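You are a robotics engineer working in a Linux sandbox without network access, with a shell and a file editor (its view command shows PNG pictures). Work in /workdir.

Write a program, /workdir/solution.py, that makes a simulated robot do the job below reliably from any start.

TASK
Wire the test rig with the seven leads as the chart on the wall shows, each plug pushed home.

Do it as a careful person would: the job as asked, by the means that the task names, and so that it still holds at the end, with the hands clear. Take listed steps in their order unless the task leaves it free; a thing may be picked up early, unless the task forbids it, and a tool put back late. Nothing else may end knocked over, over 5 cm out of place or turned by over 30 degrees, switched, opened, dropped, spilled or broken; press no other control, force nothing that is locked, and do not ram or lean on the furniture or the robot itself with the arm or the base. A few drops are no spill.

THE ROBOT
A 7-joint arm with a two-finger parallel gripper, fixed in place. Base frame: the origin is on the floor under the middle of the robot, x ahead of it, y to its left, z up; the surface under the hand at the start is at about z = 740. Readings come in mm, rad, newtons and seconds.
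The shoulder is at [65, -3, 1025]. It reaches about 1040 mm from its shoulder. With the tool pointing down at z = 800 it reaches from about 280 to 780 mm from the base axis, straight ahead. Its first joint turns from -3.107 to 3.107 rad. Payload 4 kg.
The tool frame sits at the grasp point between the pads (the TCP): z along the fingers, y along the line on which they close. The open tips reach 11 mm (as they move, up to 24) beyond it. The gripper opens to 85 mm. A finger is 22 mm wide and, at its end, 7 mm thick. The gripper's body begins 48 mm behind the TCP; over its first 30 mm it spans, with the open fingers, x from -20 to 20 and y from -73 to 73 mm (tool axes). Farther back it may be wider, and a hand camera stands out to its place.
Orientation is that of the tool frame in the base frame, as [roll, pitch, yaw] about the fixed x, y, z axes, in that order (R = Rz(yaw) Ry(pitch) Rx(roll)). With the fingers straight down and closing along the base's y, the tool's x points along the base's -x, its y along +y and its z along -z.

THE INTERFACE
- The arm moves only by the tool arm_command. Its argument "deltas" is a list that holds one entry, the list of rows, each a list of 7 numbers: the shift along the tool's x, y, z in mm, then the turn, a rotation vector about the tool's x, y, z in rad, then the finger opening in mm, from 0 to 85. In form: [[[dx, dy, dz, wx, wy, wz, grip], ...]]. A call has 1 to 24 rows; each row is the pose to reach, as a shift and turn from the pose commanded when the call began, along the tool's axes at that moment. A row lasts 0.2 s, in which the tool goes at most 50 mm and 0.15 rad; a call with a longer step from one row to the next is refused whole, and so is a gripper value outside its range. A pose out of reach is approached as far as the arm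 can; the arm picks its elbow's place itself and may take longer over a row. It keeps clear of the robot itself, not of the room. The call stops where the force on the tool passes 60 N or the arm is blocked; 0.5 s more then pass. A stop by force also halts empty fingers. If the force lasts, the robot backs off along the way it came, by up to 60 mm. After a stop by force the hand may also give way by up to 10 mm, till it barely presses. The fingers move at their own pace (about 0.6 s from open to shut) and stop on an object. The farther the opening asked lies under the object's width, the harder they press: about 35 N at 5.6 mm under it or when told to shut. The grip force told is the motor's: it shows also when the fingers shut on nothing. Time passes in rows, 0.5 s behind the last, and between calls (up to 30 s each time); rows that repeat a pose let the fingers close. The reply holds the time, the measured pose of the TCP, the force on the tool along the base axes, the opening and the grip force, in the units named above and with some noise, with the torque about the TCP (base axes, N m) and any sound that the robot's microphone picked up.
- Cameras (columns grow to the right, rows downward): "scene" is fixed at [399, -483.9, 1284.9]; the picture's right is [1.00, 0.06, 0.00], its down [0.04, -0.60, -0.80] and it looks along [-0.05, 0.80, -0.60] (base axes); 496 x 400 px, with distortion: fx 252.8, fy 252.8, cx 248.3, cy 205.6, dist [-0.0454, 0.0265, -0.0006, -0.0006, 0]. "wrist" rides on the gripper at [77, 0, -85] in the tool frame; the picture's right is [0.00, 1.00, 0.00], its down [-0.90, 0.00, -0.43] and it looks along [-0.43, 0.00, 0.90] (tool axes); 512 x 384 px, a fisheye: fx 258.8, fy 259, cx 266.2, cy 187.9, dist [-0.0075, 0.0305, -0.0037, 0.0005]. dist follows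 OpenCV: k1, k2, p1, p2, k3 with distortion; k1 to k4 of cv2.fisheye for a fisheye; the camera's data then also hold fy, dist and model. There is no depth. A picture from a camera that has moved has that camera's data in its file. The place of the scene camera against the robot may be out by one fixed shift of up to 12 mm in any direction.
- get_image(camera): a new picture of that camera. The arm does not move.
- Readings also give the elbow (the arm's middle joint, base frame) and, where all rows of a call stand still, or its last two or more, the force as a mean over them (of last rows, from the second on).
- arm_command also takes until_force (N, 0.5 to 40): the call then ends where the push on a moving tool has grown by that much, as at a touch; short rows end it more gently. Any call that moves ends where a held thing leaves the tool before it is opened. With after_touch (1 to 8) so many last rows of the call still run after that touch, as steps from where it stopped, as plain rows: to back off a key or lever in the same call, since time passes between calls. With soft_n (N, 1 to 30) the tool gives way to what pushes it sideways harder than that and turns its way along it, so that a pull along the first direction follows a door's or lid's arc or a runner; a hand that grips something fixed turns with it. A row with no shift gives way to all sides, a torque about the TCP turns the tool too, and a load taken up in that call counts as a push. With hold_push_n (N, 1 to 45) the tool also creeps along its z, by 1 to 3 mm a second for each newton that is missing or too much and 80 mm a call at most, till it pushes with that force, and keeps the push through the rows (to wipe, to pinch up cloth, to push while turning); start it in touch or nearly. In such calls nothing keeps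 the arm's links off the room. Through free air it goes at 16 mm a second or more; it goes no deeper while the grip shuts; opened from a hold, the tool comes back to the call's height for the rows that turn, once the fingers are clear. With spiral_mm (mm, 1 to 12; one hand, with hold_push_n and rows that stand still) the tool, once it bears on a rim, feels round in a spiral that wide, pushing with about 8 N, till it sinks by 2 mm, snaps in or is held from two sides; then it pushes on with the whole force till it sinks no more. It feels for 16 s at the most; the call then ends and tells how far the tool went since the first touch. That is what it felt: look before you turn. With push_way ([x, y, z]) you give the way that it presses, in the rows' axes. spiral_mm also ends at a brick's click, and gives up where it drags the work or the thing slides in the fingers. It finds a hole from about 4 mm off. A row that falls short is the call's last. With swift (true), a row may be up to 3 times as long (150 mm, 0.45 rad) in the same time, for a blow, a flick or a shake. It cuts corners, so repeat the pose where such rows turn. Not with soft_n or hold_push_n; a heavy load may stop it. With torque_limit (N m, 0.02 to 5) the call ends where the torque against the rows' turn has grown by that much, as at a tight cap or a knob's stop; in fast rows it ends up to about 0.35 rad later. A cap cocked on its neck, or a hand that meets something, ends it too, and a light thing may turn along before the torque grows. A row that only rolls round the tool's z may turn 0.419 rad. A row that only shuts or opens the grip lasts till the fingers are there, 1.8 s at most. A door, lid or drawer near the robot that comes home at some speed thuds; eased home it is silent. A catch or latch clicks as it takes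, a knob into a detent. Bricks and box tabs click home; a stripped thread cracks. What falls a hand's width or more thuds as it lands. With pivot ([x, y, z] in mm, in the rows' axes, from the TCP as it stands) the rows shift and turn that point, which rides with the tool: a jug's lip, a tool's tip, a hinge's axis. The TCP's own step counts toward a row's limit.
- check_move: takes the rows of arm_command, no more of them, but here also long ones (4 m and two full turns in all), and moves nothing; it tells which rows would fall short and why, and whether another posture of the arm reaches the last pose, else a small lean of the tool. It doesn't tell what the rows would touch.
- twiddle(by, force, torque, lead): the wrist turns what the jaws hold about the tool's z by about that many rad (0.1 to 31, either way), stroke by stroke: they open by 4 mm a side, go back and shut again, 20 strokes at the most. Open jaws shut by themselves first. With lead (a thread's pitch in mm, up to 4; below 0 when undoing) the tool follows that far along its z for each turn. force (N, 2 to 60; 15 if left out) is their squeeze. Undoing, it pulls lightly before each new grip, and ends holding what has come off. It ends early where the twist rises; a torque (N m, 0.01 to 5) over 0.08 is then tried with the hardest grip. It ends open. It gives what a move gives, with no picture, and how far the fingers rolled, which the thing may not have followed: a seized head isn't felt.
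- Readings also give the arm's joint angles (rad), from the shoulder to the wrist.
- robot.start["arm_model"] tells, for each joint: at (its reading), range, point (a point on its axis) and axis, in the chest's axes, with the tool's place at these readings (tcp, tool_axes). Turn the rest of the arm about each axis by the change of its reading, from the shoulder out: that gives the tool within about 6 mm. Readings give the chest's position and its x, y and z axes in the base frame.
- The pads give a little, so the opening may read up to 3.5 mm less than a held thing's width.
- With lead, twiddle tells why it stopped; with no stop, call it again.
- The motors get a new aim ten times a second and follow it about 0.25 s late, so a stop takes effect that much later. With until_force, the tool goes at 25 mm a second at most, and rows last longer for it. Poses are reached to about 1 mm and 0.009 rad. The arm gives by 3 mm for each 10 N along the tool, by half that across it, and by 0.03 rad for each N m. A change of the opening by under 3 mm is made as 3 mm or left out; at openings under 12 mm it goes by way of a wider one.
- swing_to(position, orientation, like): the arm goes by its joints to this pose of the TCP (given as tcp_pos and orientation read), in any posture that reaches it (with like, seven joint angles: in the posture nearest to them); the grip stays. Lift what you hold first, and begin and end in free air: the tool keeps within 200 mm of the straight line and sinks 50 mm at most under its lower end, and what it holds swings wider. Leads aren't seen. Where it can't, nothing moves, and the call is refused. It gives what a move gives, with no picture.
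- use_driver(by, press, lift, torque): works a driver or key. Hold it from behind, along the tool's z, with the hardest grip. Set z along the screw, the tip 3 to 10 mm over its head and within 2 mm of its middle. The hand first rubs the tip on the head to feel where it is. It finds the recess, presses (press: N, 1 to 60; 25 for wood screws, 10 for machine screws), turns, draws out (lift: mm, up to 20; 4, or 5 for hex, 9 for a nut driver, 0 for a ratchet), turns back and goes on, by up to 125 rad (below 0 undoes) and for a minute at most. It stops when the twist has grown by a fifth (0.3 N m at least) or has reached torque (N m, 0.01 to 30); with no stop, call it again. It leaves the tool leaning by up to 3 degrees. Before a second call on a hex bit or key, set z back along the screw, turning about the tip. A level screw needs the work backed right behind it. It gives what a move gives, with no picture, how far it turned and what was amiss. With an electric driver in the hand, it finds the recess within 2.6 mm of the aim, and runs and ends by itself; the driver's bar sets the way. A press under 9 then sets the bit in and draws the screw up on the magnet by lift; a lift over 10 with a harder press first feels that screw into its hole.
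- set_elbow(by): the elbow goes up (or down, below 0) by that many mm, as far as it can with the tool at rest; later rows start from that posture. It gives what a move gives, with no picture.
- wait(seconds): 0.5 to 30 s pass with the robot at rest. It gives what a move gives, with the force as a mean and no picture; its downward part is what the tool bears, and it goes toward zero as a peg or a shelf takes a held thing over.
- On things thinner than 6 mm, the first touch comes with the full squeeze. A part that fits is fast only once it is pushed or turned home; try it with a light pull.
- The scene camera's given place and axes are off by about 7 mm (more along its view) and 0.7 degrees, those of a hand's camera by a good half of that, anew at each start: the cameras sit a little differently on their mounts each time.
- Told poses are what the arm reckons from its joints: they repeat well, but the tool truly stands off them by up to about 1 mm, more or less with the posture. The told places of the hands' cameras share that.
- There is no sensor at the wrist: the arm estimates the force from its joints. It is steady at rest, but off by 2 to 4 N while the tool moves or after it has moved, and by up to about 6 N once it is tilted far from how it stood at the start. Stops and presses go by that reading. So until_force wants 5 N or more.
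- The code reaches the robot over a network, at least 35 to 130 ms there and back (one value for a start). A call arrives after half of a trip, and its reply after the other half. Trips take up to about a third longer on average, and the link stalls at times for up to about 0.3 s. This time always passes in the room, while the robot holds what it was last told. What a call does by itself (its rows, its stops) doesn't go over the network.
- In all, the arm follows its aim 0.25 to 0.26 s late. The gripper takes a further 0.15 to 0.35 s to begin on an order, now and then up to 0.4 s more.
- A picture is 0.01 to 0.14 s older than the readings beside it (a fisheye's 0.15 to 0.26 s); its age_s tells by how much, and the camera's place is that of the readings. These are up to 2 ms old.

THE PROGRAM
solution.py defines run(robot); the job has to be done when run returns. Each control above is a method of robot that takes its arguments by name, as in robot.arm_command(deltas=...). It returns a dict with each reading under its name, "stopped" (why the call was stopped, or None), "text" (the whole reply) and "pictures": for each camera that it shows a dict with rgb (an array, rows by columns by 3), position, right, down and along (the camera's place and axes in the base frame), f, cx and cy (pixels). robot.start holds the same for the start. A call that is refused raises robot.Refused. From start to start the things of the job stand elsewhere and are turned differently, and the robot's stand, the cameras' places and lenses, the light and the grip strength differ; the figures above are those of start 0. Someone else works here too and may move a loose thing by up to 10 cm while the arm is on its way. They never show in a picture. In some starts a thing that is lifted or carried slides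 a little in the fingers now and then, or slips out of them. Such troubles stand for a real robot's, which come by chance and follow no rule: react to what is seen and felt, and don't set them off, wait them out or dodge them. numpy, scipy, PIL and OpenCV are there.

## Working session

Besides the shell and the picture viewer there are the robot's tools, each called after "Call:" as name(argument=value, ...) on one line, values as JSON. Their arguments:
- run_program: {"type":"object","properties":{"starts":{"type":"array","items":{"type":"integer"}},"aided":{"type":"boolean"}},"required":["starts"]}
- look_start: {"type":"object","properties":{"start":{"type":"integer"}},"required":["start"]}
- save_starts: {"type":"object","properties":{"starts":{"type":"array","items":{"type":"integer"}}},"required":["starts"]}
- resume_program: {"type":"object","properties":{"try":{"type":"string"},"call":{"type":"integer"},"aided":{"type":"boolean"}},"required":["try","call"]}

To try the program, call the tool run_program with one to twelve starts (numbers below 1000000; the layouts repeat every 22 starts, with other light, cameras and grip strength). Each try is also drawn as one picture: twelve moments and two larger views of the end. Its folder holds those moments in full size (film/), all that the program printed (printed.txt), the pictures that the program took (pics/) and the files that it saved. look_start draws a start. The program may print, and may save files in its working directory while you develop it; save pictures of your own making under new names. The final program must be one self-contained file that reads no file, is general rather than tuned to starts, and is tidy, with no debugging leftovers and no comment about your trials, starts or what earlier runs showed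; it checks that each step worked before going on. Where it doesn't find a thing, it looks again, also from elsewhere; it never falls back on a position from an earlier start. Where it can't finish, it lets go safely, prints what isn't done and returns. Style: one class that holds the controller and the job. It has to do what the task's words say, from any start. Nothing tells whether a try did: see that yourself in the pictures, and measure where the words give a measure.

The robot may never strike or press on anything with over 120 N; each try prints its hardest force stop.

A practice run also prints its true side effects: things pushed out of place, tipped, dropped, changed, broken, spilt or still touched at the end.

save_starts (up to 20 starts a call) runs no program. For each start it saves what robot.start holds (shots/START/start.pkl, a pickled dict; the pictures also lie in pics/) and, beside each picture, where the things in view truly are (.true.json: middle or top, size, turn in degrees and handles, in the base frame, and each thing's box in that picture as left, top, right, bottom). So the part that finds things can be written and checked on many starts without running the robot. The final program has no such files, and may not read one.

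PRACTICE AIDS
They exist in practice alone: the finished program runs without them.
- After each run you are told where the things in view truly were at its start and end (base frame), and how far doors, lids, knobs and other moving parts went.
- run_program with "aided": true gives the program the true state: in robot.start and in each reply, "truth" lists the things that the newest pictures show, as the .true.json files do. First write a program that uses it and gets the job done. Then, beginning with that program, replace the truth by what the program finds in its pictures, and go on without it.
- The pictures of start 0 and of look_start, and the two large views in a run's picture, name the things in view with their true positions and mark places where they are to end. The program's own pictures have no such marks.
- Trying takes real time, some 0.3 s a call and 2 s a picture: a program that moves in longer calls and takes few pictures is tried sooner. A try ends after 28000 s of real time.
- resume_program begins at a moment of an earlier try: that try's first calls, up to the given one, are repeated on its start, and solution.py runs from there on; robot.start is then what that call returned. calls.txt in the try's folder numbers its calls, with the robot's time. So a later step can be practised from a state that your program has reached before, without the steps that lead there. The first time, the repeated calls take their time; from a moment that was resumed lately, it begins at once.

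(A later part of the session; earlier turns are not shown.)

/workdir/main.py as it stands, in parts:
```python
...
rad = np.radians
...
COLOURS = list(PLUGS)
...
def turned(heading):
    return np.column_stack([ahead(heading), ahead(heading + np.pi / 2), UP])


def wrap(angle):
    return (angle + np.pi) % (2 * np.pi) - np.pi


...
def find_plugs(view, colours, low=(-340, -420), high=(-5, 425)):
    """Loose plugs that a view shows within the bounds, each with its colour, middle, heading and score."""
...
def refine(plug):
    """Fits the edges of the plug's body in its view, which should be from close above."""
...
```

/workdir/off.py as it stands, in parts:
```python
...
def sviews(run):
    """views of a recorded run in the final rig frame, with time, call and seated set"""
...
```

View /workdir/v/a.png

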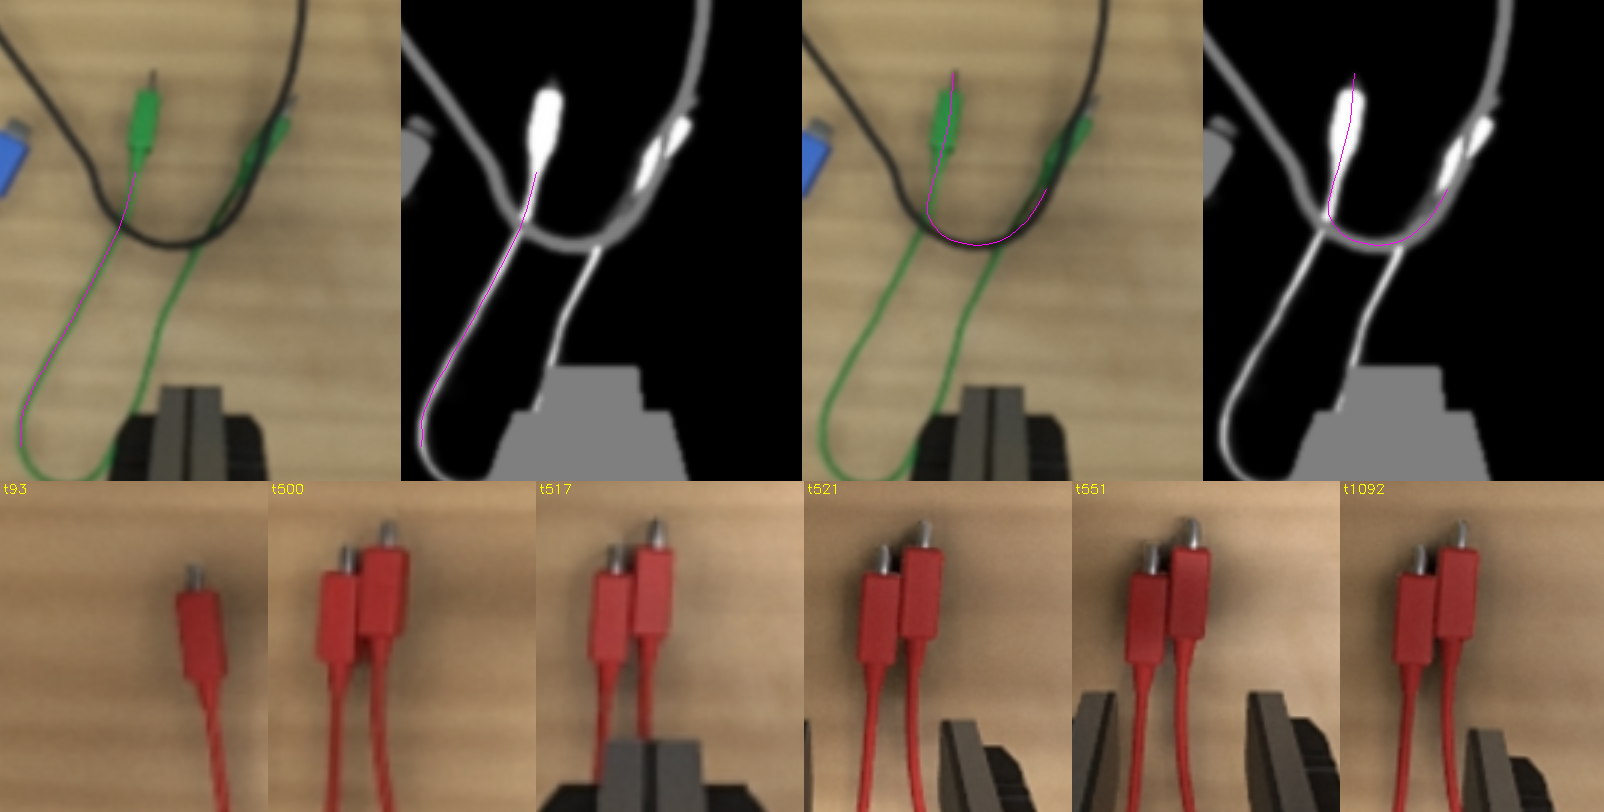

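```bash
cd /workdir && cat > t23.py <<'EOF'
# detection statistics against the logged truth
from off import *
import os
from multiprocessing import Pool
np.set_printoptions(linewidth=200,suppress=True,precision=2)
def load(run):
    f='runs/%s/sv.pkl'%run
    log=pickle.load(open('runs/%s/log.pkl'%run,'rb')); V=sviews('runs/'+run); st=[r['state'] for n,kw,r in log if isinstance(r,dict) and 'state' in r][-1]
    o,F=np.array(st['origin']),np.array(st['frame']); h=np.arctan2(F[1,0],F[0,0]); out=[]; last=None
    for v in V[15:]:
        v.truth=[SimpleNamespace(colour=x['name'].split()[0],p=(x['centre']-o)@F,heading=wrap(rad(x['yaw']+90)-h),tilt=x['tilt']) for x in log[v.call][2]['truth'] if 'plug' in x['name']]
        v.run=run
        if v.t<1400: out.append(v)
    return out
def close(v):
    out=[]
    for x in v.truth:
        if x.p[2]<752 and np.linalg.norm((v.tcp+v.tool[:,2]*100-x.p))<16:
            near=sorted(find_plugs(v,[x.colour],x.p[:2]-25,x.p[:2]+25),key=lambda p:np.linalg.norm(p.spot-x.p[:2]))
            if not near: out.append((v.run,v.t,x.colour,0,np.array([99,99,99.]),0,x.tilt)); continue
            p=refine(near[0]); out.append((v.run,v.t,x.colour,round(np.degrees(np.arccos(-v.tool[2,2]))),np.r_[(p.spot-x.p[:2])@turned(x.heading)[:2,:2],np.degrees(wrap(p.heading-x.heading))],p.score,x.tilt))
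    return out
def high(v):
    found=find_plugs(v,COLOURS); out=[]
    T=[x for x in v.truth if x.p[2]<760]
    for x in T:
        if abs(x.p[1]-v.place[1])<150:
            m=[p for p in found if p.colour==x.colour and np.linalg.norm(p.spot-x.p[:2])<8 and abs(wrap(p.heading-x.heading))<0.4]
            out.append(('true',v.run,v.t,x.colour,x.p[:2].round(),m[0].score if m else 0))
    for p in found:
        if p.colour!='green' and not (p.colour=='black' and p.spot[1]<-190) and not any(p.colour==x.colour and np.linalg.norm(p.spot-x.p[:2])<12 and abs(wrap(p.heading-x.heading))<0.5 for x in T):
            out.append(('false',v.run,v.t,p.colour,p.spot.round(),p.score))
    return out
if __name__=='__main__':
    V=[v for run in sys.argv[2:] for v in load(run)]
    with Pool(2) as pool:
        if 'c' in sys.argv[1]:
            R=sum(pool.map(close,[v for v in V if v.place[2]<1000 and v.opening>20]),[])
            for tilt in (15,35):
                e=np.array([r[4] for r in R if abs(r[3]-tilt)<8 and abs(r[4][0])<20]); print(tilt,len(e),'median',np.median(e,0),'sd',e.std(0))
            for r in R:
                if (abs(r[4])>[2,1.8,5]).any(): print(*r)
        if 'h' in sys.argv[1]:
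            H=[v for v in V if v.place[2]>1060]; H=[v for i,v in enumerate(H) if i%2==0 and (v.t<700 or i%6==0)]
            R=sum(pool.map(high,H),[]); t=np.array([r[5] for r in R if r[0]=='true']); f=np.array([r[5] for r in R if r[0]=='false'])
            print(len(H),'views; true',np.histogram(t,[0,.6,.8,.9,1,1.1,1.2,2])[0],'false',np.histogram(f,[0,.6,.8,.9,1,1.1,1.2,2])[0])
            for r in [r for r in R if r[0]=='true' and r[5]<0.9][:12]+sorted([r for r in R if r[0]=='false'],key=lambda r:-r[5])[:10]: print(r[0],r[1][4:],*r[2:5],round(r[5],2))
EOF
R="014_start3 014_start5 014_start6 014_start9 014_start10 014_start13"; time python3 t23.py ch $R
```

```text
15 85 median [0.11 0.49 0.05] sd [3.61 4.82 1.75]
35 4 median [-2.88  0.66 -0.45] sd [1.53 0.39 0.85]
014_start3 196.8 yellow 15 [-2.42  1.24  1.  ] 1.5 90
014_start3 225.3 yellow 15 [-2.48  1.12  1.  ] 1.4999648798082341 90
014_start5 61.9 yellow 15 [-2.9 -0.1 -0.9] 1.5 90
014_start5 89.0 yellow 15 [-2.18  0.28  0.1 ] 1.497963025194972 90
014_start5 387.8 green 35 [-2.63  0.72  1.1 ] 1.4955623596056085 90
014_start10 267.6 yellow 15 [-2.11  0.19  0.06] 1.5 90
014_start10 440.0 green 15 [-2.52  0.61  0.06] 1.5 90
014_start10 471.4 green 35 [-3.26 -0.06 -0.94] 1.4976369162020169 90
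014_start13 363.9 yellow 15 [-2.04  0.72  0.04] 1.5 90
014_start13 394.2 yellow 15 [-2.75  0.31  0.04] 1.2822185866489362 90
014_start13 472.4 yellow 35 [-3.13  0.6   0.04] 1.3893712270890906 90
014_start13 521.0 red 15 [  9.06 -11.89  -0.96] 1.244465267760003 90
014_start13 551.5 red 15 [-9.97 13.33  1.04] 1.2460786363062968 90
014_start13 686.9 red 15 [  9.06 -11.89  -1.96] 1.2611520428959975 90
014_start13 714.0 red 15 [  9.46 -11.86   0.04] 1.2730749661456615 90
014_start13 714.0 red 15 [-9.98 13.53  1.04] 1.2438414542936074 90
014_start13 789.5 red 15 [  9.37 -12.07   0.04] 1.3142356723546982 90
014_start13 789.5 red 15 [-9.98 13.53  1.04] 1.2477569725528503 90
014_start13 941.0 red 15 [  9.26 -11.88  -0.96] 1.2526983561328358 90
014_start13 1067.0 red 15 [-9.97 13.33  1.04] 1.2525998208130735 90
014_start13 1092.1 red 15 [  9.05 -11.69  -0.96] 1.2754663736653176 90
014_start13 1121.6 red 15 [  8.71 -14.02   8.04] 1.3163484800606966 90
014_start13 1235.2 red 15 [  7.01 -13.29   9.04] 1.3051949697915939 90
123 views; true [ 13   0   0   0   1   8 193] false [ 0 71 12 20  9  3  0]
true start13 500.7 red [-146.  371.] 0
true start13 517.5 red [-155.  384.] 0
true start13 554.4 red [-146.  371.] 0
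true start13 571.3 red [-155.  384.] 0
true start13 668.1 red [-146.  371.] 0
true start13 683.2 red [-146.  371.] 0
true start13 792.5 red [-146.  371.] 0
true start13 816.5 red [-155.  384.] 0
true start13 922.9 red [-146.  371.] 0
true start13 944.0 red [-146.  371.] 0
true start13 959.9 red [-155.  384.] 0
true start13 1124.6 red [-148.  370.] 0
false start9 209.8 yellow [-193.  276.] 1.16
false start9 111.1 yellow [-192.  276.] 1.15
false start9 144.0 yellow [-190.  277.] 1.12
false start13 1222.5 yellow [-109.  302.] 1.09
false start6 274.0 yellow [-122.  252.] 1.09
false start6 135.6 yellow [-121.  253.] 1.08
false start13 159.9 yellow [-132.  238.] 1.08
false start6 103.5 yellow [-123.  252.] 1.05
false start3 253.6 black [-162. -113.] 1.01
false start9 503.3 yellow [-137.  137.] 1.01
real	0m39.339s
user	1m3.392s
sys	0m2.004s
```

```bash
cd /workdir && ls && wc -l src/*.py && cat src/a_base.py
```

```text
__pycache__
brief.py
build.py
cal2.pkl
calls.py
dev.py
ed.py
exp1.py
geo.py
held.py
init.pkl
kin.py
main.py
mont.py
off.py
pics
pics.py
pushes.py
runs
shots
solution.py
src
src_v1
src_v2
start0
t1.py
t10.py
t11.py
t12.py
t13.py
t14.py
t15.py
t16.py
t17.py
t18.py
t19.py
t2.py
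t20.py
t21.py
t22.py
t23.py
t3.py
t4.py
t5.py
t6.py
t7.py
t8.py
t9.py
truth.py
v
v10.pkl
  228 src/a_base.py
   94 src/b_rig.py
   50 src/c_chart.py
  207 src/d_plugs.py
  126 src/e_plan.py
  511 src/z_ctrl.py
 1216 total
"""Wires the test rig with its seven leads, as the chart on the wall shows.

Lengths are in mm and angles in rad. Once the rig is found, everything is reckoned in the rig
frame: x points into the front panels (they are the plane x = 0), y to the left, z up from the floor.
"""
from functools import lru_cache
from itertools import combinations, permutations
from types import SimpleNamespace

import cv2
import numpy as np
from scipy import ndimage
from scipy.optimize import least_squares
from scipy.spatial.transform import Rotation

rad = np.radians
UP = np.array([0.0, 0.0, 1.0])

# The rig: its sockets from left to right, each in the middle of a coloured plate.
TABLE_Z = 740.0
SOCKET_Z = 780.0
PLATE = np.array([32.0, 23.0])
PLATE_CORNERS = np.array([[0, y, z] for y in (-0.5, 0.5) for z in (-0.5, 0.5)])
SOCKET_NAMES = ("hub DC IN", "hub NET", "supply OUT 1", "supply OUT 2", "console NET", "console DC IN",
                "console USB", "console VIDEO", "console AUDIO", "analyser USB", "analyser IN",
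                "analyser OUT", "monitor AUDIO", "monitor VIDEO")
SOCKET_COLOURS = ("red", "yellow", "red", "red", "yellow", "red", "blue", "black", "green", "blue",
                  "black", "black", "green", "black")
SOCKET_Y = 365.0 - np.cumsum([0, 49, 78, 53, 80, 47, 48, 49, 48, 63, 48, 50, 67, 52])
# Devices as (left side, right side, top).
DEVICES = ((392, 288, 807), (274, 149, 843), (132, -114, 808), (-125, -271, 828), (-285, -401, 905))
WALL_X = 200.0
TABLE_X, TABLE_Y = (-328.0, 0.0), (-408.0, 412.0)

# The leads: width and height of a plug's body, and the length of its metal tip.
PLUGS = {"red": (13.0, 13.0, 9.0), "yellow": (16.0, 14.0, 12.0), "blue": (18.0, 12.0, 8.5),
         "green": (12.0, 12.0, 14.0), "black": (21.0, 12.0, 8.5)}
COLOURS = list(PLUGS)
BODY = 30.0
CABLE = 368.0
STRIDE = 6.0

# The hand, in tool axes.
CAMERA = np.array([77.0, 0.0, -85.0])
FINGER_END = 24.0
FINGER_HALF = 11.0
WRIST_BEHIND = 309.5
SAG = 0.35
SHOULDER = np.array([60.0, 0.0, 1025.0])
UPPER_ARM, FOREARM = 420.0, 315.0


# ---------------------------------------------------------------- geometry and the camera

def ahead(heading):
    return np.array([np.cos(heading), np.sin(heading), 0.0])


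def turned(heading):
    return np.column_stack([ahead(heading), ahead(heading + np.pi / 2), UP])


def wrap(angle):
    return (angle + np.pi) % (2 * np.pi) - np.pi


def ramp(value, low, high):
    return np.clip((value - low) / (high - low), 0.0, 1.0)


def hand_axes(heading, tilt):
    """Tool axes with the fingers `tilt` off the vertical towards `heading`, the camera in front."""
    x = np.cos(tilt) * ahead(heading) + np.sin(tilt) * UP
    z = np.sin(tilt) * ahead(heading) - np.cos(tilt) * UP
    return np.column_stack([x, np.cross(z, x), z])


def box(xs, ys, zs):
    return np.array([[x, y, z] for x in xs for y in ys for z in zs], float)


def gripper_parts(opening):
    """The palm, and the pad, carrier and two links of each finger, as convex parts in tool axes."""
    y = opening / 2
    end = FINGER_END - 57 + np.sqrt(57 ** 2 - (y - 5) ** 2)
    crank = 0.58 - np.arcsin((y - 5) / 57)
    knuckle_y, knuckle_z = 31 + 32 * np.cos(crank), -85 + 32 * np.sin(crank)
    finger = [box((-11, 11), (y, y + 7.5), (end, end - 38)),
              np.vstack([box((-8, 8), (y, y + 12.5), (end - 10, end - 38)), box((-8, 8), (y + 15,), (end - 38,))]),
              np.vstack([box((-19, 19), (y + 1, y + 14), (end - 46,)), box((-19, 19), (7, 19), (-85,)),
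                         box((-8, 8), (y + 25,), (end - 48,))]),
              np.vstack([box((-14, 14), (y + 18, y + 31), (end - 50,)),
                         box((-14, 14), (knuckle_y + 7,), (knuckle_z + 4, knuckle_z - 7)), box((-14, 14), (25,), (-85,))])]
    palm = np.vstack([box((-20, 20), (-30, 30), (-55,)), box((-33, 33), (-33, 33), (-90,))])
    return [palm] + [part * [1, side, 1] for part in finger for side in (1, -1)]


def pose(place, heading, tilt):
    return SimpleNamespace(place=np.array(place, float), heading=heading, tilt=tilt)


def between(start, end, step):
    """Poses along the straight way from one pose to another, at most a step apart, without the first."""
    shift, turn, nod = end.place - start.place, end.heading - start.heading, end.tilt - start.tilt
    count = int(max(1, np.ceil(np.linalg.norm(shift) / step), np.ceil(np.hypot(turn, nod) / 0.12)))
    return [pose(start.place + share * shift, start.heading + share * turn, start.tilt + share * nod)
            for share in np.arange(1, count + 1) / count]


def shifted(start, shift):
    return pose(start.place + shift, start.heading, start.tilt)


def drawn_back(start, distance):
    """The pose that lies this far back along the fingers."""
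    return shifted(start, -distance * hand_axes(start.heading, start.tilt)[:, 2])


@lru_cache(maxsize=None)
def hand_points(opening):
    """Points all over the hand, in tool axes, and the margin that each needs (some for the cameras)."""
    housings = [np.vstack([box((96,), (-22, 22), (-76,)), box((58,), (-22, 22), (-94,)), box((107,), (-22, 22), (-99, -117))]),
                box((-58, 78), (-48, 48), (-150, -190)), box((-58,), (-22, 22), (-75, -125))]
    points = [np.unique(np.vstack([(part[:, None] * share + part * (1 - share)).reshape(-1, 3)
                                   for part in parts for share in (0.25, 0.5)]).round(1), axis=0)
              for parts in (gripper_parts(opening), housings)]
    return np.vstack(points), np.repeat([0.0, 10.0], [len(part) for part in points])


def seated_box(socket):
    """The lowest and the highest corner of the plug in a socket, with its boot."""
    width, height, _ = PLUGS[SOCKET_COLOURS[socket]]
    return [0, SOCKET_Y[socket], SOCKET_Z] + np.array([[-BODY - 8, -width / 2, -height / 2], [0, width / 2, height / 2]])


def clearance(target, opening, seated=()):
    """How far the hand stays from the devices, the wall and the plugs in these sockets (up to 30)."""
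    points, margins = hand_points(round(opening))
    points = target.place + points @ hand_axes(target.heading, target.tilt).T
    obstacles = [((0, right, 0), (WALL_X, left, top)) for left, right, top in DEVICES]
    obstacles += [((WALL_X, -2000, 0), (2000, 2000, 2000)), *map(seated_box, seated)]
    near = points[:, 0] > -75
    return min((np.linalg.norm(points[near] - np.clip(points[near], *corners), axis=1) - margins[near]).min(initial=30.0)
               for corners in obstacles)


def posture(place, axes):
    """Joint angles that bring the tool to a pose in the base frame with the elbow up."""
    wrist = place - WRIST_BEHIND * axes[:, 2] - SHOULDER
    reach = np.linalg.norm(wrist)
    turn = np.arctan2(wrist[1], wrist[0])
    lean = np.arccos(wrist[2] / reach) - np.arccos(np.clip((UPPER_ARM ** 2 + reach ** 2 - FOREARM ** 2) / (2 * UPPER_ARM * reach), -1, 1))
    bend = np.arccos(np.clip((reach ** 2 - UPPER_ARM ** 2 - FOREARM ** 2) / (2 * UPPER_ARM * FOREARM), -1, 1))
    roll, pitch, spin = (Rotation.from_euler("ZY", [turn, lean + bend]).inv() * Rotation.from_matrix(axes * [-1, -1, 1])).as_euler("ZYZ")
    return np.array([turn, lean, 0.0, bend, -roll, pitch, -spin])


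def camera_pose(place, heading, tilt):
    """The pose of the hand that brings its camera to `place`."""
    return pose(np.array(place, float) - hand_axes(heading, tilt) @ CAMERA, heading, tilt)


def mount(view, error):
    """Sets a view's camera from its told place and the mounting error (shift, turn; camera axes)."""
    view.place = view.told_place + view.told_axes @ error[:3]
    view.axes = view.told_axes @ Rotation.from_rotvec(error[3:]).as_matrix()


def project(view, points):
    """Pixels at which the fisheye camera sees the points."""
    x, y, z = np.moveaxis((points - view.place) @ view.axes, -1, 0)
    off = np.hypot(x, y) + 1e-9
    angle = np.arctan2(off, z)
    scale = angle * np.polyval([*view.dist[::-1], 1.0], angle * angle) / off
    return np.stack([x * scale, y * scale], -1) * view.focal + view.centre


def sample(view, image, points):
    """The values of an image of this view at a grid of points in the room."""
    pixels = project(view, points).astype(np.float32)
    return cv2.remap(image, pixels[..., 0], pixels[..., 1], cv2.INTER_LINEAR)


def in_sight(view, points):
    """Which points of a grid lie in the picture and aren't hidden by the hand."""
    return sample(view, view.clear, points) > 0.5


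def outline(view, parts):
    """A mask of the pixels covered by these convex parts, each given by its corners."""
    mask = np.zeros(view.rgb.shape[:2], np.uint8)
    for corners in parts:
        cv2.fillConvexPoly(mask, cv2.convexHull(np.round(project(view, corners)).astype(np.int32)), 1)
    return mask


def unhidden(view, seated):
    """A mask of the pixels inside the lens's circle that show neither the fingers nor a seated plug."""
    plugs = [box(*seated_box(socket).T) for socket in seated]
    hidden = outline(view, [view.tcp + part @ view.tool.T for part in gripper_parts(view.opening)]
                     + [corners for corners in plugs if ((corners - view.place) @ view.axes[:, 2] > 20).all()])
    rows, columns = np.indices(hidden.shape)
    hidden[np.hypot(columns - view.centre[0], rows - view.centre[1]) > 268] = 1
    hidden[[0, -1]] = hidden[:, [0, -1]] = 1
    return 1 - cv2.dilate(hidden, np.ones((5, 5), np.uint8)).astype(np.float32)


def grid(origin, first, second, first_steps, second_steps):
    """Points origin + a * first + b * second, with a along the rows and b along the columns."""
    return origin + np.multiply.outer(first_steps, first)[:, None] + np.multiply.outer(second_steps, second)


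def steps(low, high, step):
    return np.arange(low, high + step / 2, step)


def chroma(rgb, blur=0.7):
    """Per pixel: log red/green, log green/blue and log brightness."""
    red, green, blue = np.moveaxis(np.log(cv2.GaussianBlur(rgb.astype(np.float32), (0, 0), blur) + 8), -1, 0)
    return np.stack([red - green, green - blue, (red + green + blue) / 3], -1)


def tint(rgb, colour):
    """Per pixel: how strongly it tends towards a lead's colour."""
    a, b, light = np.moveaxis(chroma(rgb, 1.0), -1, 0)
    return {"red": a, "yellow": b + a / 2, "blue": -a - b, "green": b / 2 - a, "black": -light - 0.8 * (a + b)}[colour]
```

```bash
cd /workdir && cat src/d_plugs.py
```

```text
# ---------------------------------------------------------------- finding the leads

def disc(size):
    return cv2.getStructuringElement(cv2.MORPH_ELLIPSE, (int(size) | 1,) * 2)


def level_grid(height, low, high, cell):
    return grid(height * UP, ahead(0), ahead(np.pi / 2), steps(low[0], high[0], cell), steps(low[1], high[1], cell))


def plan_of(view, height, low, high, cell):
    """A view laid out on a level plane: per cell, how much it looks like each lead's colour (0 to 1).

    Colours are judged against the table's wood, so that the light and the camera's cast drop out.
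    """
    tones = np.log(cv2.GaussianBlur(view.rgb.astype(np.float32), (0, 0), 0.6) + 8)
    table = level_grid(TABLE_Z, *np.transpose([TABLE_X, TABLE_Y]), 4)
    wood = np.median(sample(view, tones, table)[in_sight(view, table)], axis=0)
    points = level_grid(height, low, high, cell)
    known = in_sight(view, points) & (points[..., 0] < -2)
    tones = sample(view, tones, points) - wood
    a, b = tones[..., 0] - tones[..., 1], tones[..., 1] - tones[..., 2]
    light = np.minimum(tones.max(-1), 0.3)
    dark, ridge = (cv2.morphologyEx(light, cv2.MORPH_BLACKHAT, disc(size / cell)) for size in (36, 12))
    layers = np.stack([ramp(a, 0.15, 0.6), ramp(b, 0.17, 0.55) * ramp(a, -0.25, -0.1),
                       ramp(-b, 0.3, 0.65) * ramp(a, 0.25, 0.05) * ramp(-a - b, 0.5, 0.8),
                       ramp(-a, 0.2, 0.6) * ramp(b, -0.15, 0.05)], -1) * ramp(dark, 1.0, 0.55)[..., None]
    black = np.maximum(ramp(dark, 0.08, 0.3) * ramp(-a - b, 0.05, 0.25), ramp(ridge, 0.22, 0.5))
    black *= ramp(cv2.dilate(layers.max(-1), disc(3 / cell)), 0.7, 0.2)
    x, y, _ = np.moveaxis(view.place + (points - view.place) * (view.place[2] - TABLE_Z) / (view.place[2] - height), -1, 0)
    on_table = (x > TABLE_X[0]) & (y > TABLE_Y[0]) & (y < TABLE_Y[1])
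    layers = np.dstack([layers, black * on_table]) * known[..., None]
    return SimpleNamespace(layers=layers.astype(np.float32), known=known, on_table=on_table,
                           points=points, low=points[0, 0, :2], cell=cell, eye=view.place)


def lookup(plan, image, spots):
    """The values of an image of a plan at these spots (x, y)."""
    cells = np.moveaxis((spots - plan.low) / plan.cell, -1, 0)
    return ndimage.map_coordinates(image, cells, order=1)


def hanging_height(x):
    """How high above the table the cable of a seated plug runs."""
    return np.interp(x, [-185, -125, -50], [3.0, 20.0, 38.0])


def as_hanging(plan, image):
    """Where the things in an image of a plan really are if they are cables that hang from seated plugs."""
    x, _, z = np.moveaxis(plan.points, -1, 0)
    scale = (plan.eye[2] - z) / (plan.eye[2] - TABLE_Z - hanging_height(x))
    return lookup(plan, image, (plan.eye + (plan.points - plan.eye) * scale[..., None])[..., :2])


def around(poses, offsets):
    """Spots at (along, across) offsets from each of the poses (x, y, heading)."""
    along, across = np.transpose(offsets)
    x, y, heading = np.moveaxis(poses, -1, 0)[..., None]
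    return np.stack([x + along * np.cos(heading) - across * np.sin(heading),
                     y + along * np.sin(heading) + across * np.cos(heading)], -1)


def pairs(first, second):
    return [(a, b) for a in first for b in second]


def lattice(centre, *ranges):
    return centre + np.stack(np.meshgrid(*ranges, indexing="ij"), -1).reshape(-1, len(ranges))


def plug_scores(plan, colour, poses):
    """How well a plug fits at each pose: a body of its colour, a cable behind it and neither beside nor ahead."""
    width, _, tip = PLUGS[colour]
    own = plan.layers[..., COLOURS.index(colour)]
    unknown = ~plan.known | (~plan.on_table & (colour == "black"))
    covered = np.maximum(own, np.maximum(0.7 * plan.layers.max(-1), 0.4 * unknown))

    def mean(image, along, across):
        return lookup(plan, image, around(poses, pairs(along, across))).mean(-1)

    stripes = [mean(covered, steps(-12, 12, 4), [side * (width / 2 - 2.5)]) for side in (-1, 0, 1)]
    body = np.sqrt(np.min(stripes, axis=0) * np.mean(stripes, axis=0))
    tail = np.max([mean(covered, steps(-19, -40, -3.5), [side]) for side in (-1.5, 0, 1.5)], axis=0)
    flanks = mean(own, steps(-12, 12, 6), (-width / 2 - 4, width / 2 + 4))
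    shoulders = mean(own, (-21, -26), np.array([-1, 1]) * max(width / 2 - 1, 7))
    nose = mean(own, np.array([19, 23, 27]) + (tip if colour == "black" else 0), (-4, 0, 4))
    return body * (1 + 0.5 * tail) - 0.6 * flanks - 0.4 * shoulders - 0.4 * nose


def find_plugs(view, colours, low=(-340, -420), high=(-5, 425)):
    """Loose plugs that a view shows within the bounds, each with its colour, middle, heading and score."""
    plan = plan_of(view, TABLE_Z + 8, np.array(low) - 45, np.array(high) + 45, 1.5)
    plugs = []
    for colour in colours:
        mass = cv2.GaussianBlur(plan.layers[..., COLOURS.index(colour)], (0, 0), 3.5)
        peaks = np.argwhere((mass == cv2.dilate(mass, np.ones((7, 7), np.uint8))) & (mass > 0.42))
        peaks = sorted(peaks, key=lambda peak: -mass[tuple(peak)])[:40]
        for spot in plan.low + plan.cell * np.reshape(peaks, (-1, 2)):
            if (spot < low).any() or (spot > high).any():
                continue
            best = np.array([*spot, 0.0])
            for shifts, turns in ((steps(-9, 9, 3), rad(np.arange(0, 360, 15))), (steps(-3, 3, 1), rad(steps(-12, 12, 3)))):
                poses = lattice(best, shifts, shifts, turns)
                scores = plug_scores(plan, colour, poses)
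                best = poses[scores.argmax()]
            if scores.max() > 0.6:
                plugs.append(SimpleNamespace(colour=colour, spot=best[:2], heading=wrap(best[2]), score=scores.max(), view=view))
    return distinct(plugs)


def distinct(plugs):
    """The plugs, best first, without those that stand on a better one."""
    kept = []
    for plug in sorted(plugs, key=lambda plug: -plug.score):
        offsets = [abs((plug.spot - other.spot) @ turned(other.heading)[:2, :2]) for other in kept if other.colour == plug.colour]
        if not any(along < 24 and across < 11 for along, across in offsets):
            kept.append(plug)
    return kept


def same_plug(plug, other):
    return (plug.colour == other.colour and np.linalg.norm(plug.spot - other.spot) < 15
            and abs(wrap(plug.heading - other.heading)) < 0.5)


def refine(plug):
    """Fits the edges of the plug's body in its view, which should be from close above."""
    width, height, _ = PLUGS[plug.colour]
    plan = plan_of(plug.view, TABLE_Z + height - 2, plug.spot - 45, plug.spot + 45, 0.6)
    own = plan.layers[..., COLOURS.index(plug.colour)]

    def rim(out):
        corners = np.array([-1, 1]) * (width / 2 - 2)
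        return pairs(steps(-12, 12, 2), np.array([-1, 1]) * (width / 2 + out)) + 3 * pairs(np.array([-1, 1]) * (BODY / 2 + out), corners)

    best = np.array([*plug.spot, plug.heading])
    for shifts, turns in ((steps(-4, 4, 0.8), rad(steps(-9, 9, 3))), (steps(-0.8, 0.8, 0.2), rad(steps(-2, 2, 1)))):
        poses = lattice(best, shifts, shifts, turns)
        contrast = sum(np.sign(-out) * lookup(plan, own, around(poses, rim(out))).mean(-1) for out in (-2, -0.5, 1, 2.5))
        best = poses[contrast.argmax()]
    plug.spot, plug.heading = best[:2], wrap(best[2])
    return plug


def cable_evidence(views, colour, hanging=False):
    """A plan of the table that tells where a cable of this colour may run, also under others or out of sight."""
    plans = [plan_of(view, TABLE_Z + 4, (-420, -500), (0, 520), 1.5) for view in views]
    own = [ramp(plan.layers[..., COLOURS.index(colour)], 0.05, 0.5) for plan in plans]
    own = np.max(own + [as_hanging(plan, image) for plan, image in zip(plans, own) if hanging], axis=0)
    hidden = np.max([cv2.dilate(plan.layers.max(-1), disc(3)) for plan in plans], axis=0)
    unseen = ~np.any([plan.known & plan.on_table for plan in plans], axis=0)
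    plans[0].cable = cv2.GaussianBlur(np.maximum(own, 0.5 * np.maximum(hidden, unseen)).astype(np.float32), (0, 0), 0.8)
    return plans[0]


def trace(plan, start, ends, length=1.15 * CABLE):
    """Follows a cable from a plug (x, y, heading).

    Returns the cost and the route to each of the other plugs, and last those of the best route with an open end.
    """
    bends = np.array([-0.45, -0.28, -0.14, -0.05, 0, 0.05, 0.14, 0.28, 0.45])
    boots = around(np.array([start, *ends]), [(-24, 0)])[:, 0]
    routes = np.array([[boots[0] + side * ahead(start[2] + np.pi / 2)[:2]] for side in (-3, 0, 3)])
    headings, costs = np.full(3, start[2] + np.pi), np.zeros(3)
    best = [(np.inf, None)] * len(ends)
    for count in range(1, int(length / STRIDE)):
        parents = np.repeat(np.arange(len(costs)), len(bends))
        turns = np.tile(bends, len(costs))
        headings = headings[parents] + turns
        spots = routes[parents, -1] + STRIDE * np.column_stack([np.cos(headings), np.sin(headings)])
        costs = costs[parents] + 1 - lookup(plan, plan.cable, spots) + 2.5 * turns ** 2
        order = costs.argsort()
        cells = np.round(np.column_stack([spots / 3, headings / 0.2])[order]) @ [1e6, 1e3, 1]
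        keep = order[np.sort(np.unique(cells, return_index=True)[1])[:900]]
        routes = np.concatenate([routes[parents[keep]], spots[keep, None]], axis=1)
        headings, costs = headings[keep], costs[keep]
        for k, (boot, end) in enumerate(zip(boots[1:], ends)):
            total = costs + 0.4 * np.linalg.norm(routes[:, -1] - boot, axis=1) + 3 * wrap(headings - end[2]) ** 2
            total += 0.15 * max(abs(count * STRIDE - CABLE) - 20, 0)
            if total.min() < best[k][0]:
                best[k] = (total.min(), routes[total.argmin()])
    return [*best, (costs[0], routes[0])]


def join_costs(plan, ends):
    """How poorly each two of these plugs (x, y, heading) suit as the ends of one lead."""
    costs = np.array([[cost for cost, _ in trace(plan, end, ends)[:-1]] for end in ends])
    np.fill_diagonal(costs, np.inf)
    return np.minimum(costs, costs.T) + [[0.03 * np.linalg.norm((a - b)[:2]) + 2 * abs(wrap(a[2] - b[2])) for a in ends] for b in ends]


def standoff(view, socket, colour):
    """How far the plug in a socket stands out from its seat, in a view from above; infinite if none shows."""
    width, height, _ = PLUGS[colour]
    along, across = steps(-46, -14, 0.5), steps(-width / 2 - 7, width / 2 + 7, 0.5)
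    level = socket + np.copysign(height / 2, view.place[0] + BODY) * UP
    strength = tint(sample(view, view.rgb.astype(np.float32), grid(level, ahead(0), ahead(np.pi / 2), along, across)), colour)
    body = np.percentile(strength[along > -27][:, abs(across) < width / 2 - 2], 25)
    ground = np.median(strength[:, abs(across) > width / 2 + 3])
    if body - ground < 0.2:
        return np.inf
    breadth = ramp(strength, ground, body)[:, abs(across) < width / 2 + 2].sum(1)
    widening = np.maximum(ndimage.gaussian_filter1d(breadth, 2.4, order=1), 0)
    near = abs(along - along[(widening * (along < -26)).argmax()]) < 2.1
    return -BODY - np.average(along[near], weights=widening[near] ** 2 + 1e-9)
```

```bash
cd /workdir && cat src/e_plan.py
```

```text
# ---------------------------------------------------------------- planning

def where(plug):
    return np.array([*plug.spot, plug.heading])


def fingertip_pose(spot, heading, tilt, above):
    """The hand's pose with its fingertips' front corners over the spot and their rear ones `above` the table."""
    corner = np.append(spot, TABLE_Z + above + 2 * FINGER_HALF * np.sin(tilt))
    return pose(corner - hand_axes(heading, tilt) @ [FINGER_HALF, 0, FINGER_END], heading, tilt)


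def grip_pose(plug, tilt, back=6.0, aside=0.0):
    """The hand's pose for a grip that leaves `back` of the plug's body free in front of the fingers."""
    spot = around(where(plug), [(BODY / 2 - back, aside)])[0]
    return fingertip_pose(spot, plug.heading, tilt, np.interp(tilt, rad([25, 35]), [5.5, 2.0]))


def surroundings(plug, seated):
    """A plan of the plug's view with its cable's route, the other things on the table and the cables that hang."""
    width, _, tip = PLUGS[plug.colour]
    plan = cable_evidence([plug.view], plug.colour)
    plan.route = trace(plan, where(plug), [], 160)[-1][1]
    itself = np.zeros(plan.cable.shape, np.uint8)
    body, boot = (around(where(plug), box(along, (-half, half), (0,))[:, :2])
                  for along, half in (((-BODY / 2 - 3, BODY / 2 + tip + 2), width / 2 + 4), ((-32, 0), 6)))
    body, boot, route = (np.round((spots - plan.low)[:, ::-1] / plan.cell).astype(np.int32) for spots in (body, boot, plan.route))
    for corners in (body, boot):
        cv2.fillConvexPoly(itself, cv2.convexHull(corners), 1)
    cv2.polylines(itself, [route], False, 1, round(8 / plan.cell))
    layers = plan.layers * (1 - itself[..., None] * np.isin(COLOURS, [plug.colour, "black"]))
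    plan.others = layers.max(-1).astype(np.float32)
    plan.bulky = cv2.morphologyEx(plan.others, cv2.MORPH_OPEN, disc(9 / plan.cell))
    plan.across = np.delete(plan.layers, COLOURS.index(plug.colour), -1).max(-1)
    x, y, _ = np.moveaxis(plan.points, -1, 0)
    plan.hanging = np.zeros_like(plan.others)
    for socket in seated:
        aside = abs(y - SOCKET_Y[socket])
        cables = ramp(as_hanging(plan, layers[..., COLOURS.index(SOCKET_COLOURS[socket])]), 0.5, 0.9)
        plan.hanging = np.max([plan.hanging, cables * (aside < -x) * ramp(hanging_height(x), 4, 9), (aside < 2.5) & (x > -58)], axis=0)
    return plan


def covered(plan, image, poses, along, across):
    """The area that an image of the plan covers within a rectangle at each of the poses."""
    offsets = pairs(np.arange(*along, 1.5) + 0.75, np.arange(*across, 1.5) + 0.75)
    return 1.5 ** 2 * lookup(plan, image, around(poses, offsets)).sum(-1)


def grips(plug, tilt, plan):
    """Ways to grip the plug, first those that keep best clear of other plugs and of cables across or above it."""
    width = PLUGS[plug.colour][0]
    lean = max(hanging_height(plug.spot[0]) - 8, 0) * np.tan(tilt)
    found = []
    for back, margin in pairs((6, 10, 14), (14, 9, 5)):
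        for aside in steps(-margin / 2 + 2.5, margin / 2 - 2.5, 2.25):
            along = BODY / 2 - back + np.array([-26, 2])
            across = aside + np.array([-1, 1]) * (width / 2 + margin / 2 + 9)
            blocked = (covered(plan, plan.bulky, where(plug), along, across) / 60
                       + covered(plan, plan.others, where(plug), along, across) / 400
                       + covered(plan, plan.across, where(plug), np.maximum(along, -BODY / 2), (3 - width / 2, width / 2 - 3)) / 15
                       + covered(plan, plan.hanging, where(plug), along - [lean, 0], across + [-2, 2]) / 45)
            cost = blocked + 0.01 * (back - margin + abs(aside))
            found.append(SimpleNamespace(back=back, aside=aside, opening=width + margin, blocked=blocked, cost=cost))
    return sorted(found, key=lambda grip: grip.cost)


def pinches(plan):
    """Places (x, y, heading) at which to pinch the plug's cable, first those that are free and near the plug."""
    forward = plan.route[:-4] - plan.route[4:]
    places = np.column_stack([plan.route[2:-2], np.arctan2(forward[:, 1], forward[:, 0])])
    costs = (covered(plan, plan.others, places, (-14, 14), (-18, 18)) / 100
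             + covered(plan, plan.hanging, places, (-20, 15), (-22, 22)) / 40
             + covered(plan, 1 - plan.cable, places, (-7.5, 7.5), (-0.75, 0.75)) / 15
             + 3 * lookup(plan, 1.0 - plan.on_table, places[:, :2]) + 0.03 * np.arange(len(places)))
    return places[costs.argsort()]


def free_place(plug, plan, pinch, back):
    """Where to lay a plug that is first drawn `back` by its cable: in the open, and not across a hanging cable."""
    spots = lattice(plug.spot, steps(-130, 130, 5), steps(-120, 120, 5))
    distance = np.linalg.norm(spots - plug.spot, axis=1)
    clutter = plan.others + 2 * plan.hanging + 0.3 * ~(plan.known & plan.on_table)
    costs = 6 * lookup(plan, cv2.GaussianBlur(clutter.astype(np.float32), (0, 0), 15 / plan.cell), spots - 5 * ahead(plug.heading)[:2])
    costs += 2 * ramp(spots[:, 0], -95, -45) + 3 * ramp(spots[:, 0], -180, -290) + 4 * ramp(abs(spots[:, 1]), 330, 400)
    costs += 0.004 * distance + ramp(distance, 35, 15)
    snags = cv2.dilate(plan.hanging, disc(15 / plan.cell))
    for start in (plug.spot, pinch):
        costs += lookup(plan, snags, np.linspace(start + back, start + spots - plug.spot, 12)).max(0)
    return spots[costs.argmin()]


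def hanging_route(socket, other):
    """Roughly where the lead between two sockets will come to lie."""
    first, second = SOCKET_Y[socket], SOCKET_Y[other]
    apex = -37 - 0.5 * np.sqrt((CABLE - 30) ** 2 - (first - second) ** 2)
    middle, side = (first + second) / 2, np.copysign(17, first - second)
    corners = np.array([[-15, first], [-60, first], [apex, middle + side], [apex, middle - side], [-60, second], [-15, second]])
    return np.linspace(corners[:-1], corners[1:], 15).reshape(-1, 2)


def burial(spot, routes):
    """How badly cables on these routes would cover a plug at this spot; it is worst under a seated plug."""
    return (1 + ramp(spot[0], -75, -45)) * sum(ramp(np.linalg.norm(route - spot, axis=1).min(), 45, 12) for route in routes)


def lead_order(leads, routes):
    """The order of the leads in which the finished ones cover the fewest plugs that are still loose."""
    covers = [[sum(burial(plug.spot, [route]) for plug, _ in lead) for lead in leads] for route in routes]
    return min(permutations(range(len(leads))), key=lambda order: sum(covers[i][j] for i, j in combinations(order, 2)))


def trouble(first, second, routes):
    """The trouble to expect if a lead's ends, each a plug and its socket, are done in this order.

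    While the first plug is carried, the second follows a little and swings outward.
    """
    (plug, socket), (other, _) = first, second
    outward = (other.spot - plug.spot) / np.linalg.norm(other.spot - plug.spot)
    dragged = other.spot + [-0.25 * (plug.spot[0] + BODY / 2), 0] + 20 * outward
    boot = np.array([-41, SOCKET_Y[socket]])
    leg = np.vstack([[-15, boot[1]], np.linspace(boot, around(where(plug), [(-190, 0)])[0], 20)])
    return (burial(plug.spot, routes) + burial(dragged, [*routes, leg])
            + 3 * ramp(abs(dragged[1]), 330, 390) + ramp(dragged[0], -75, -30))
```

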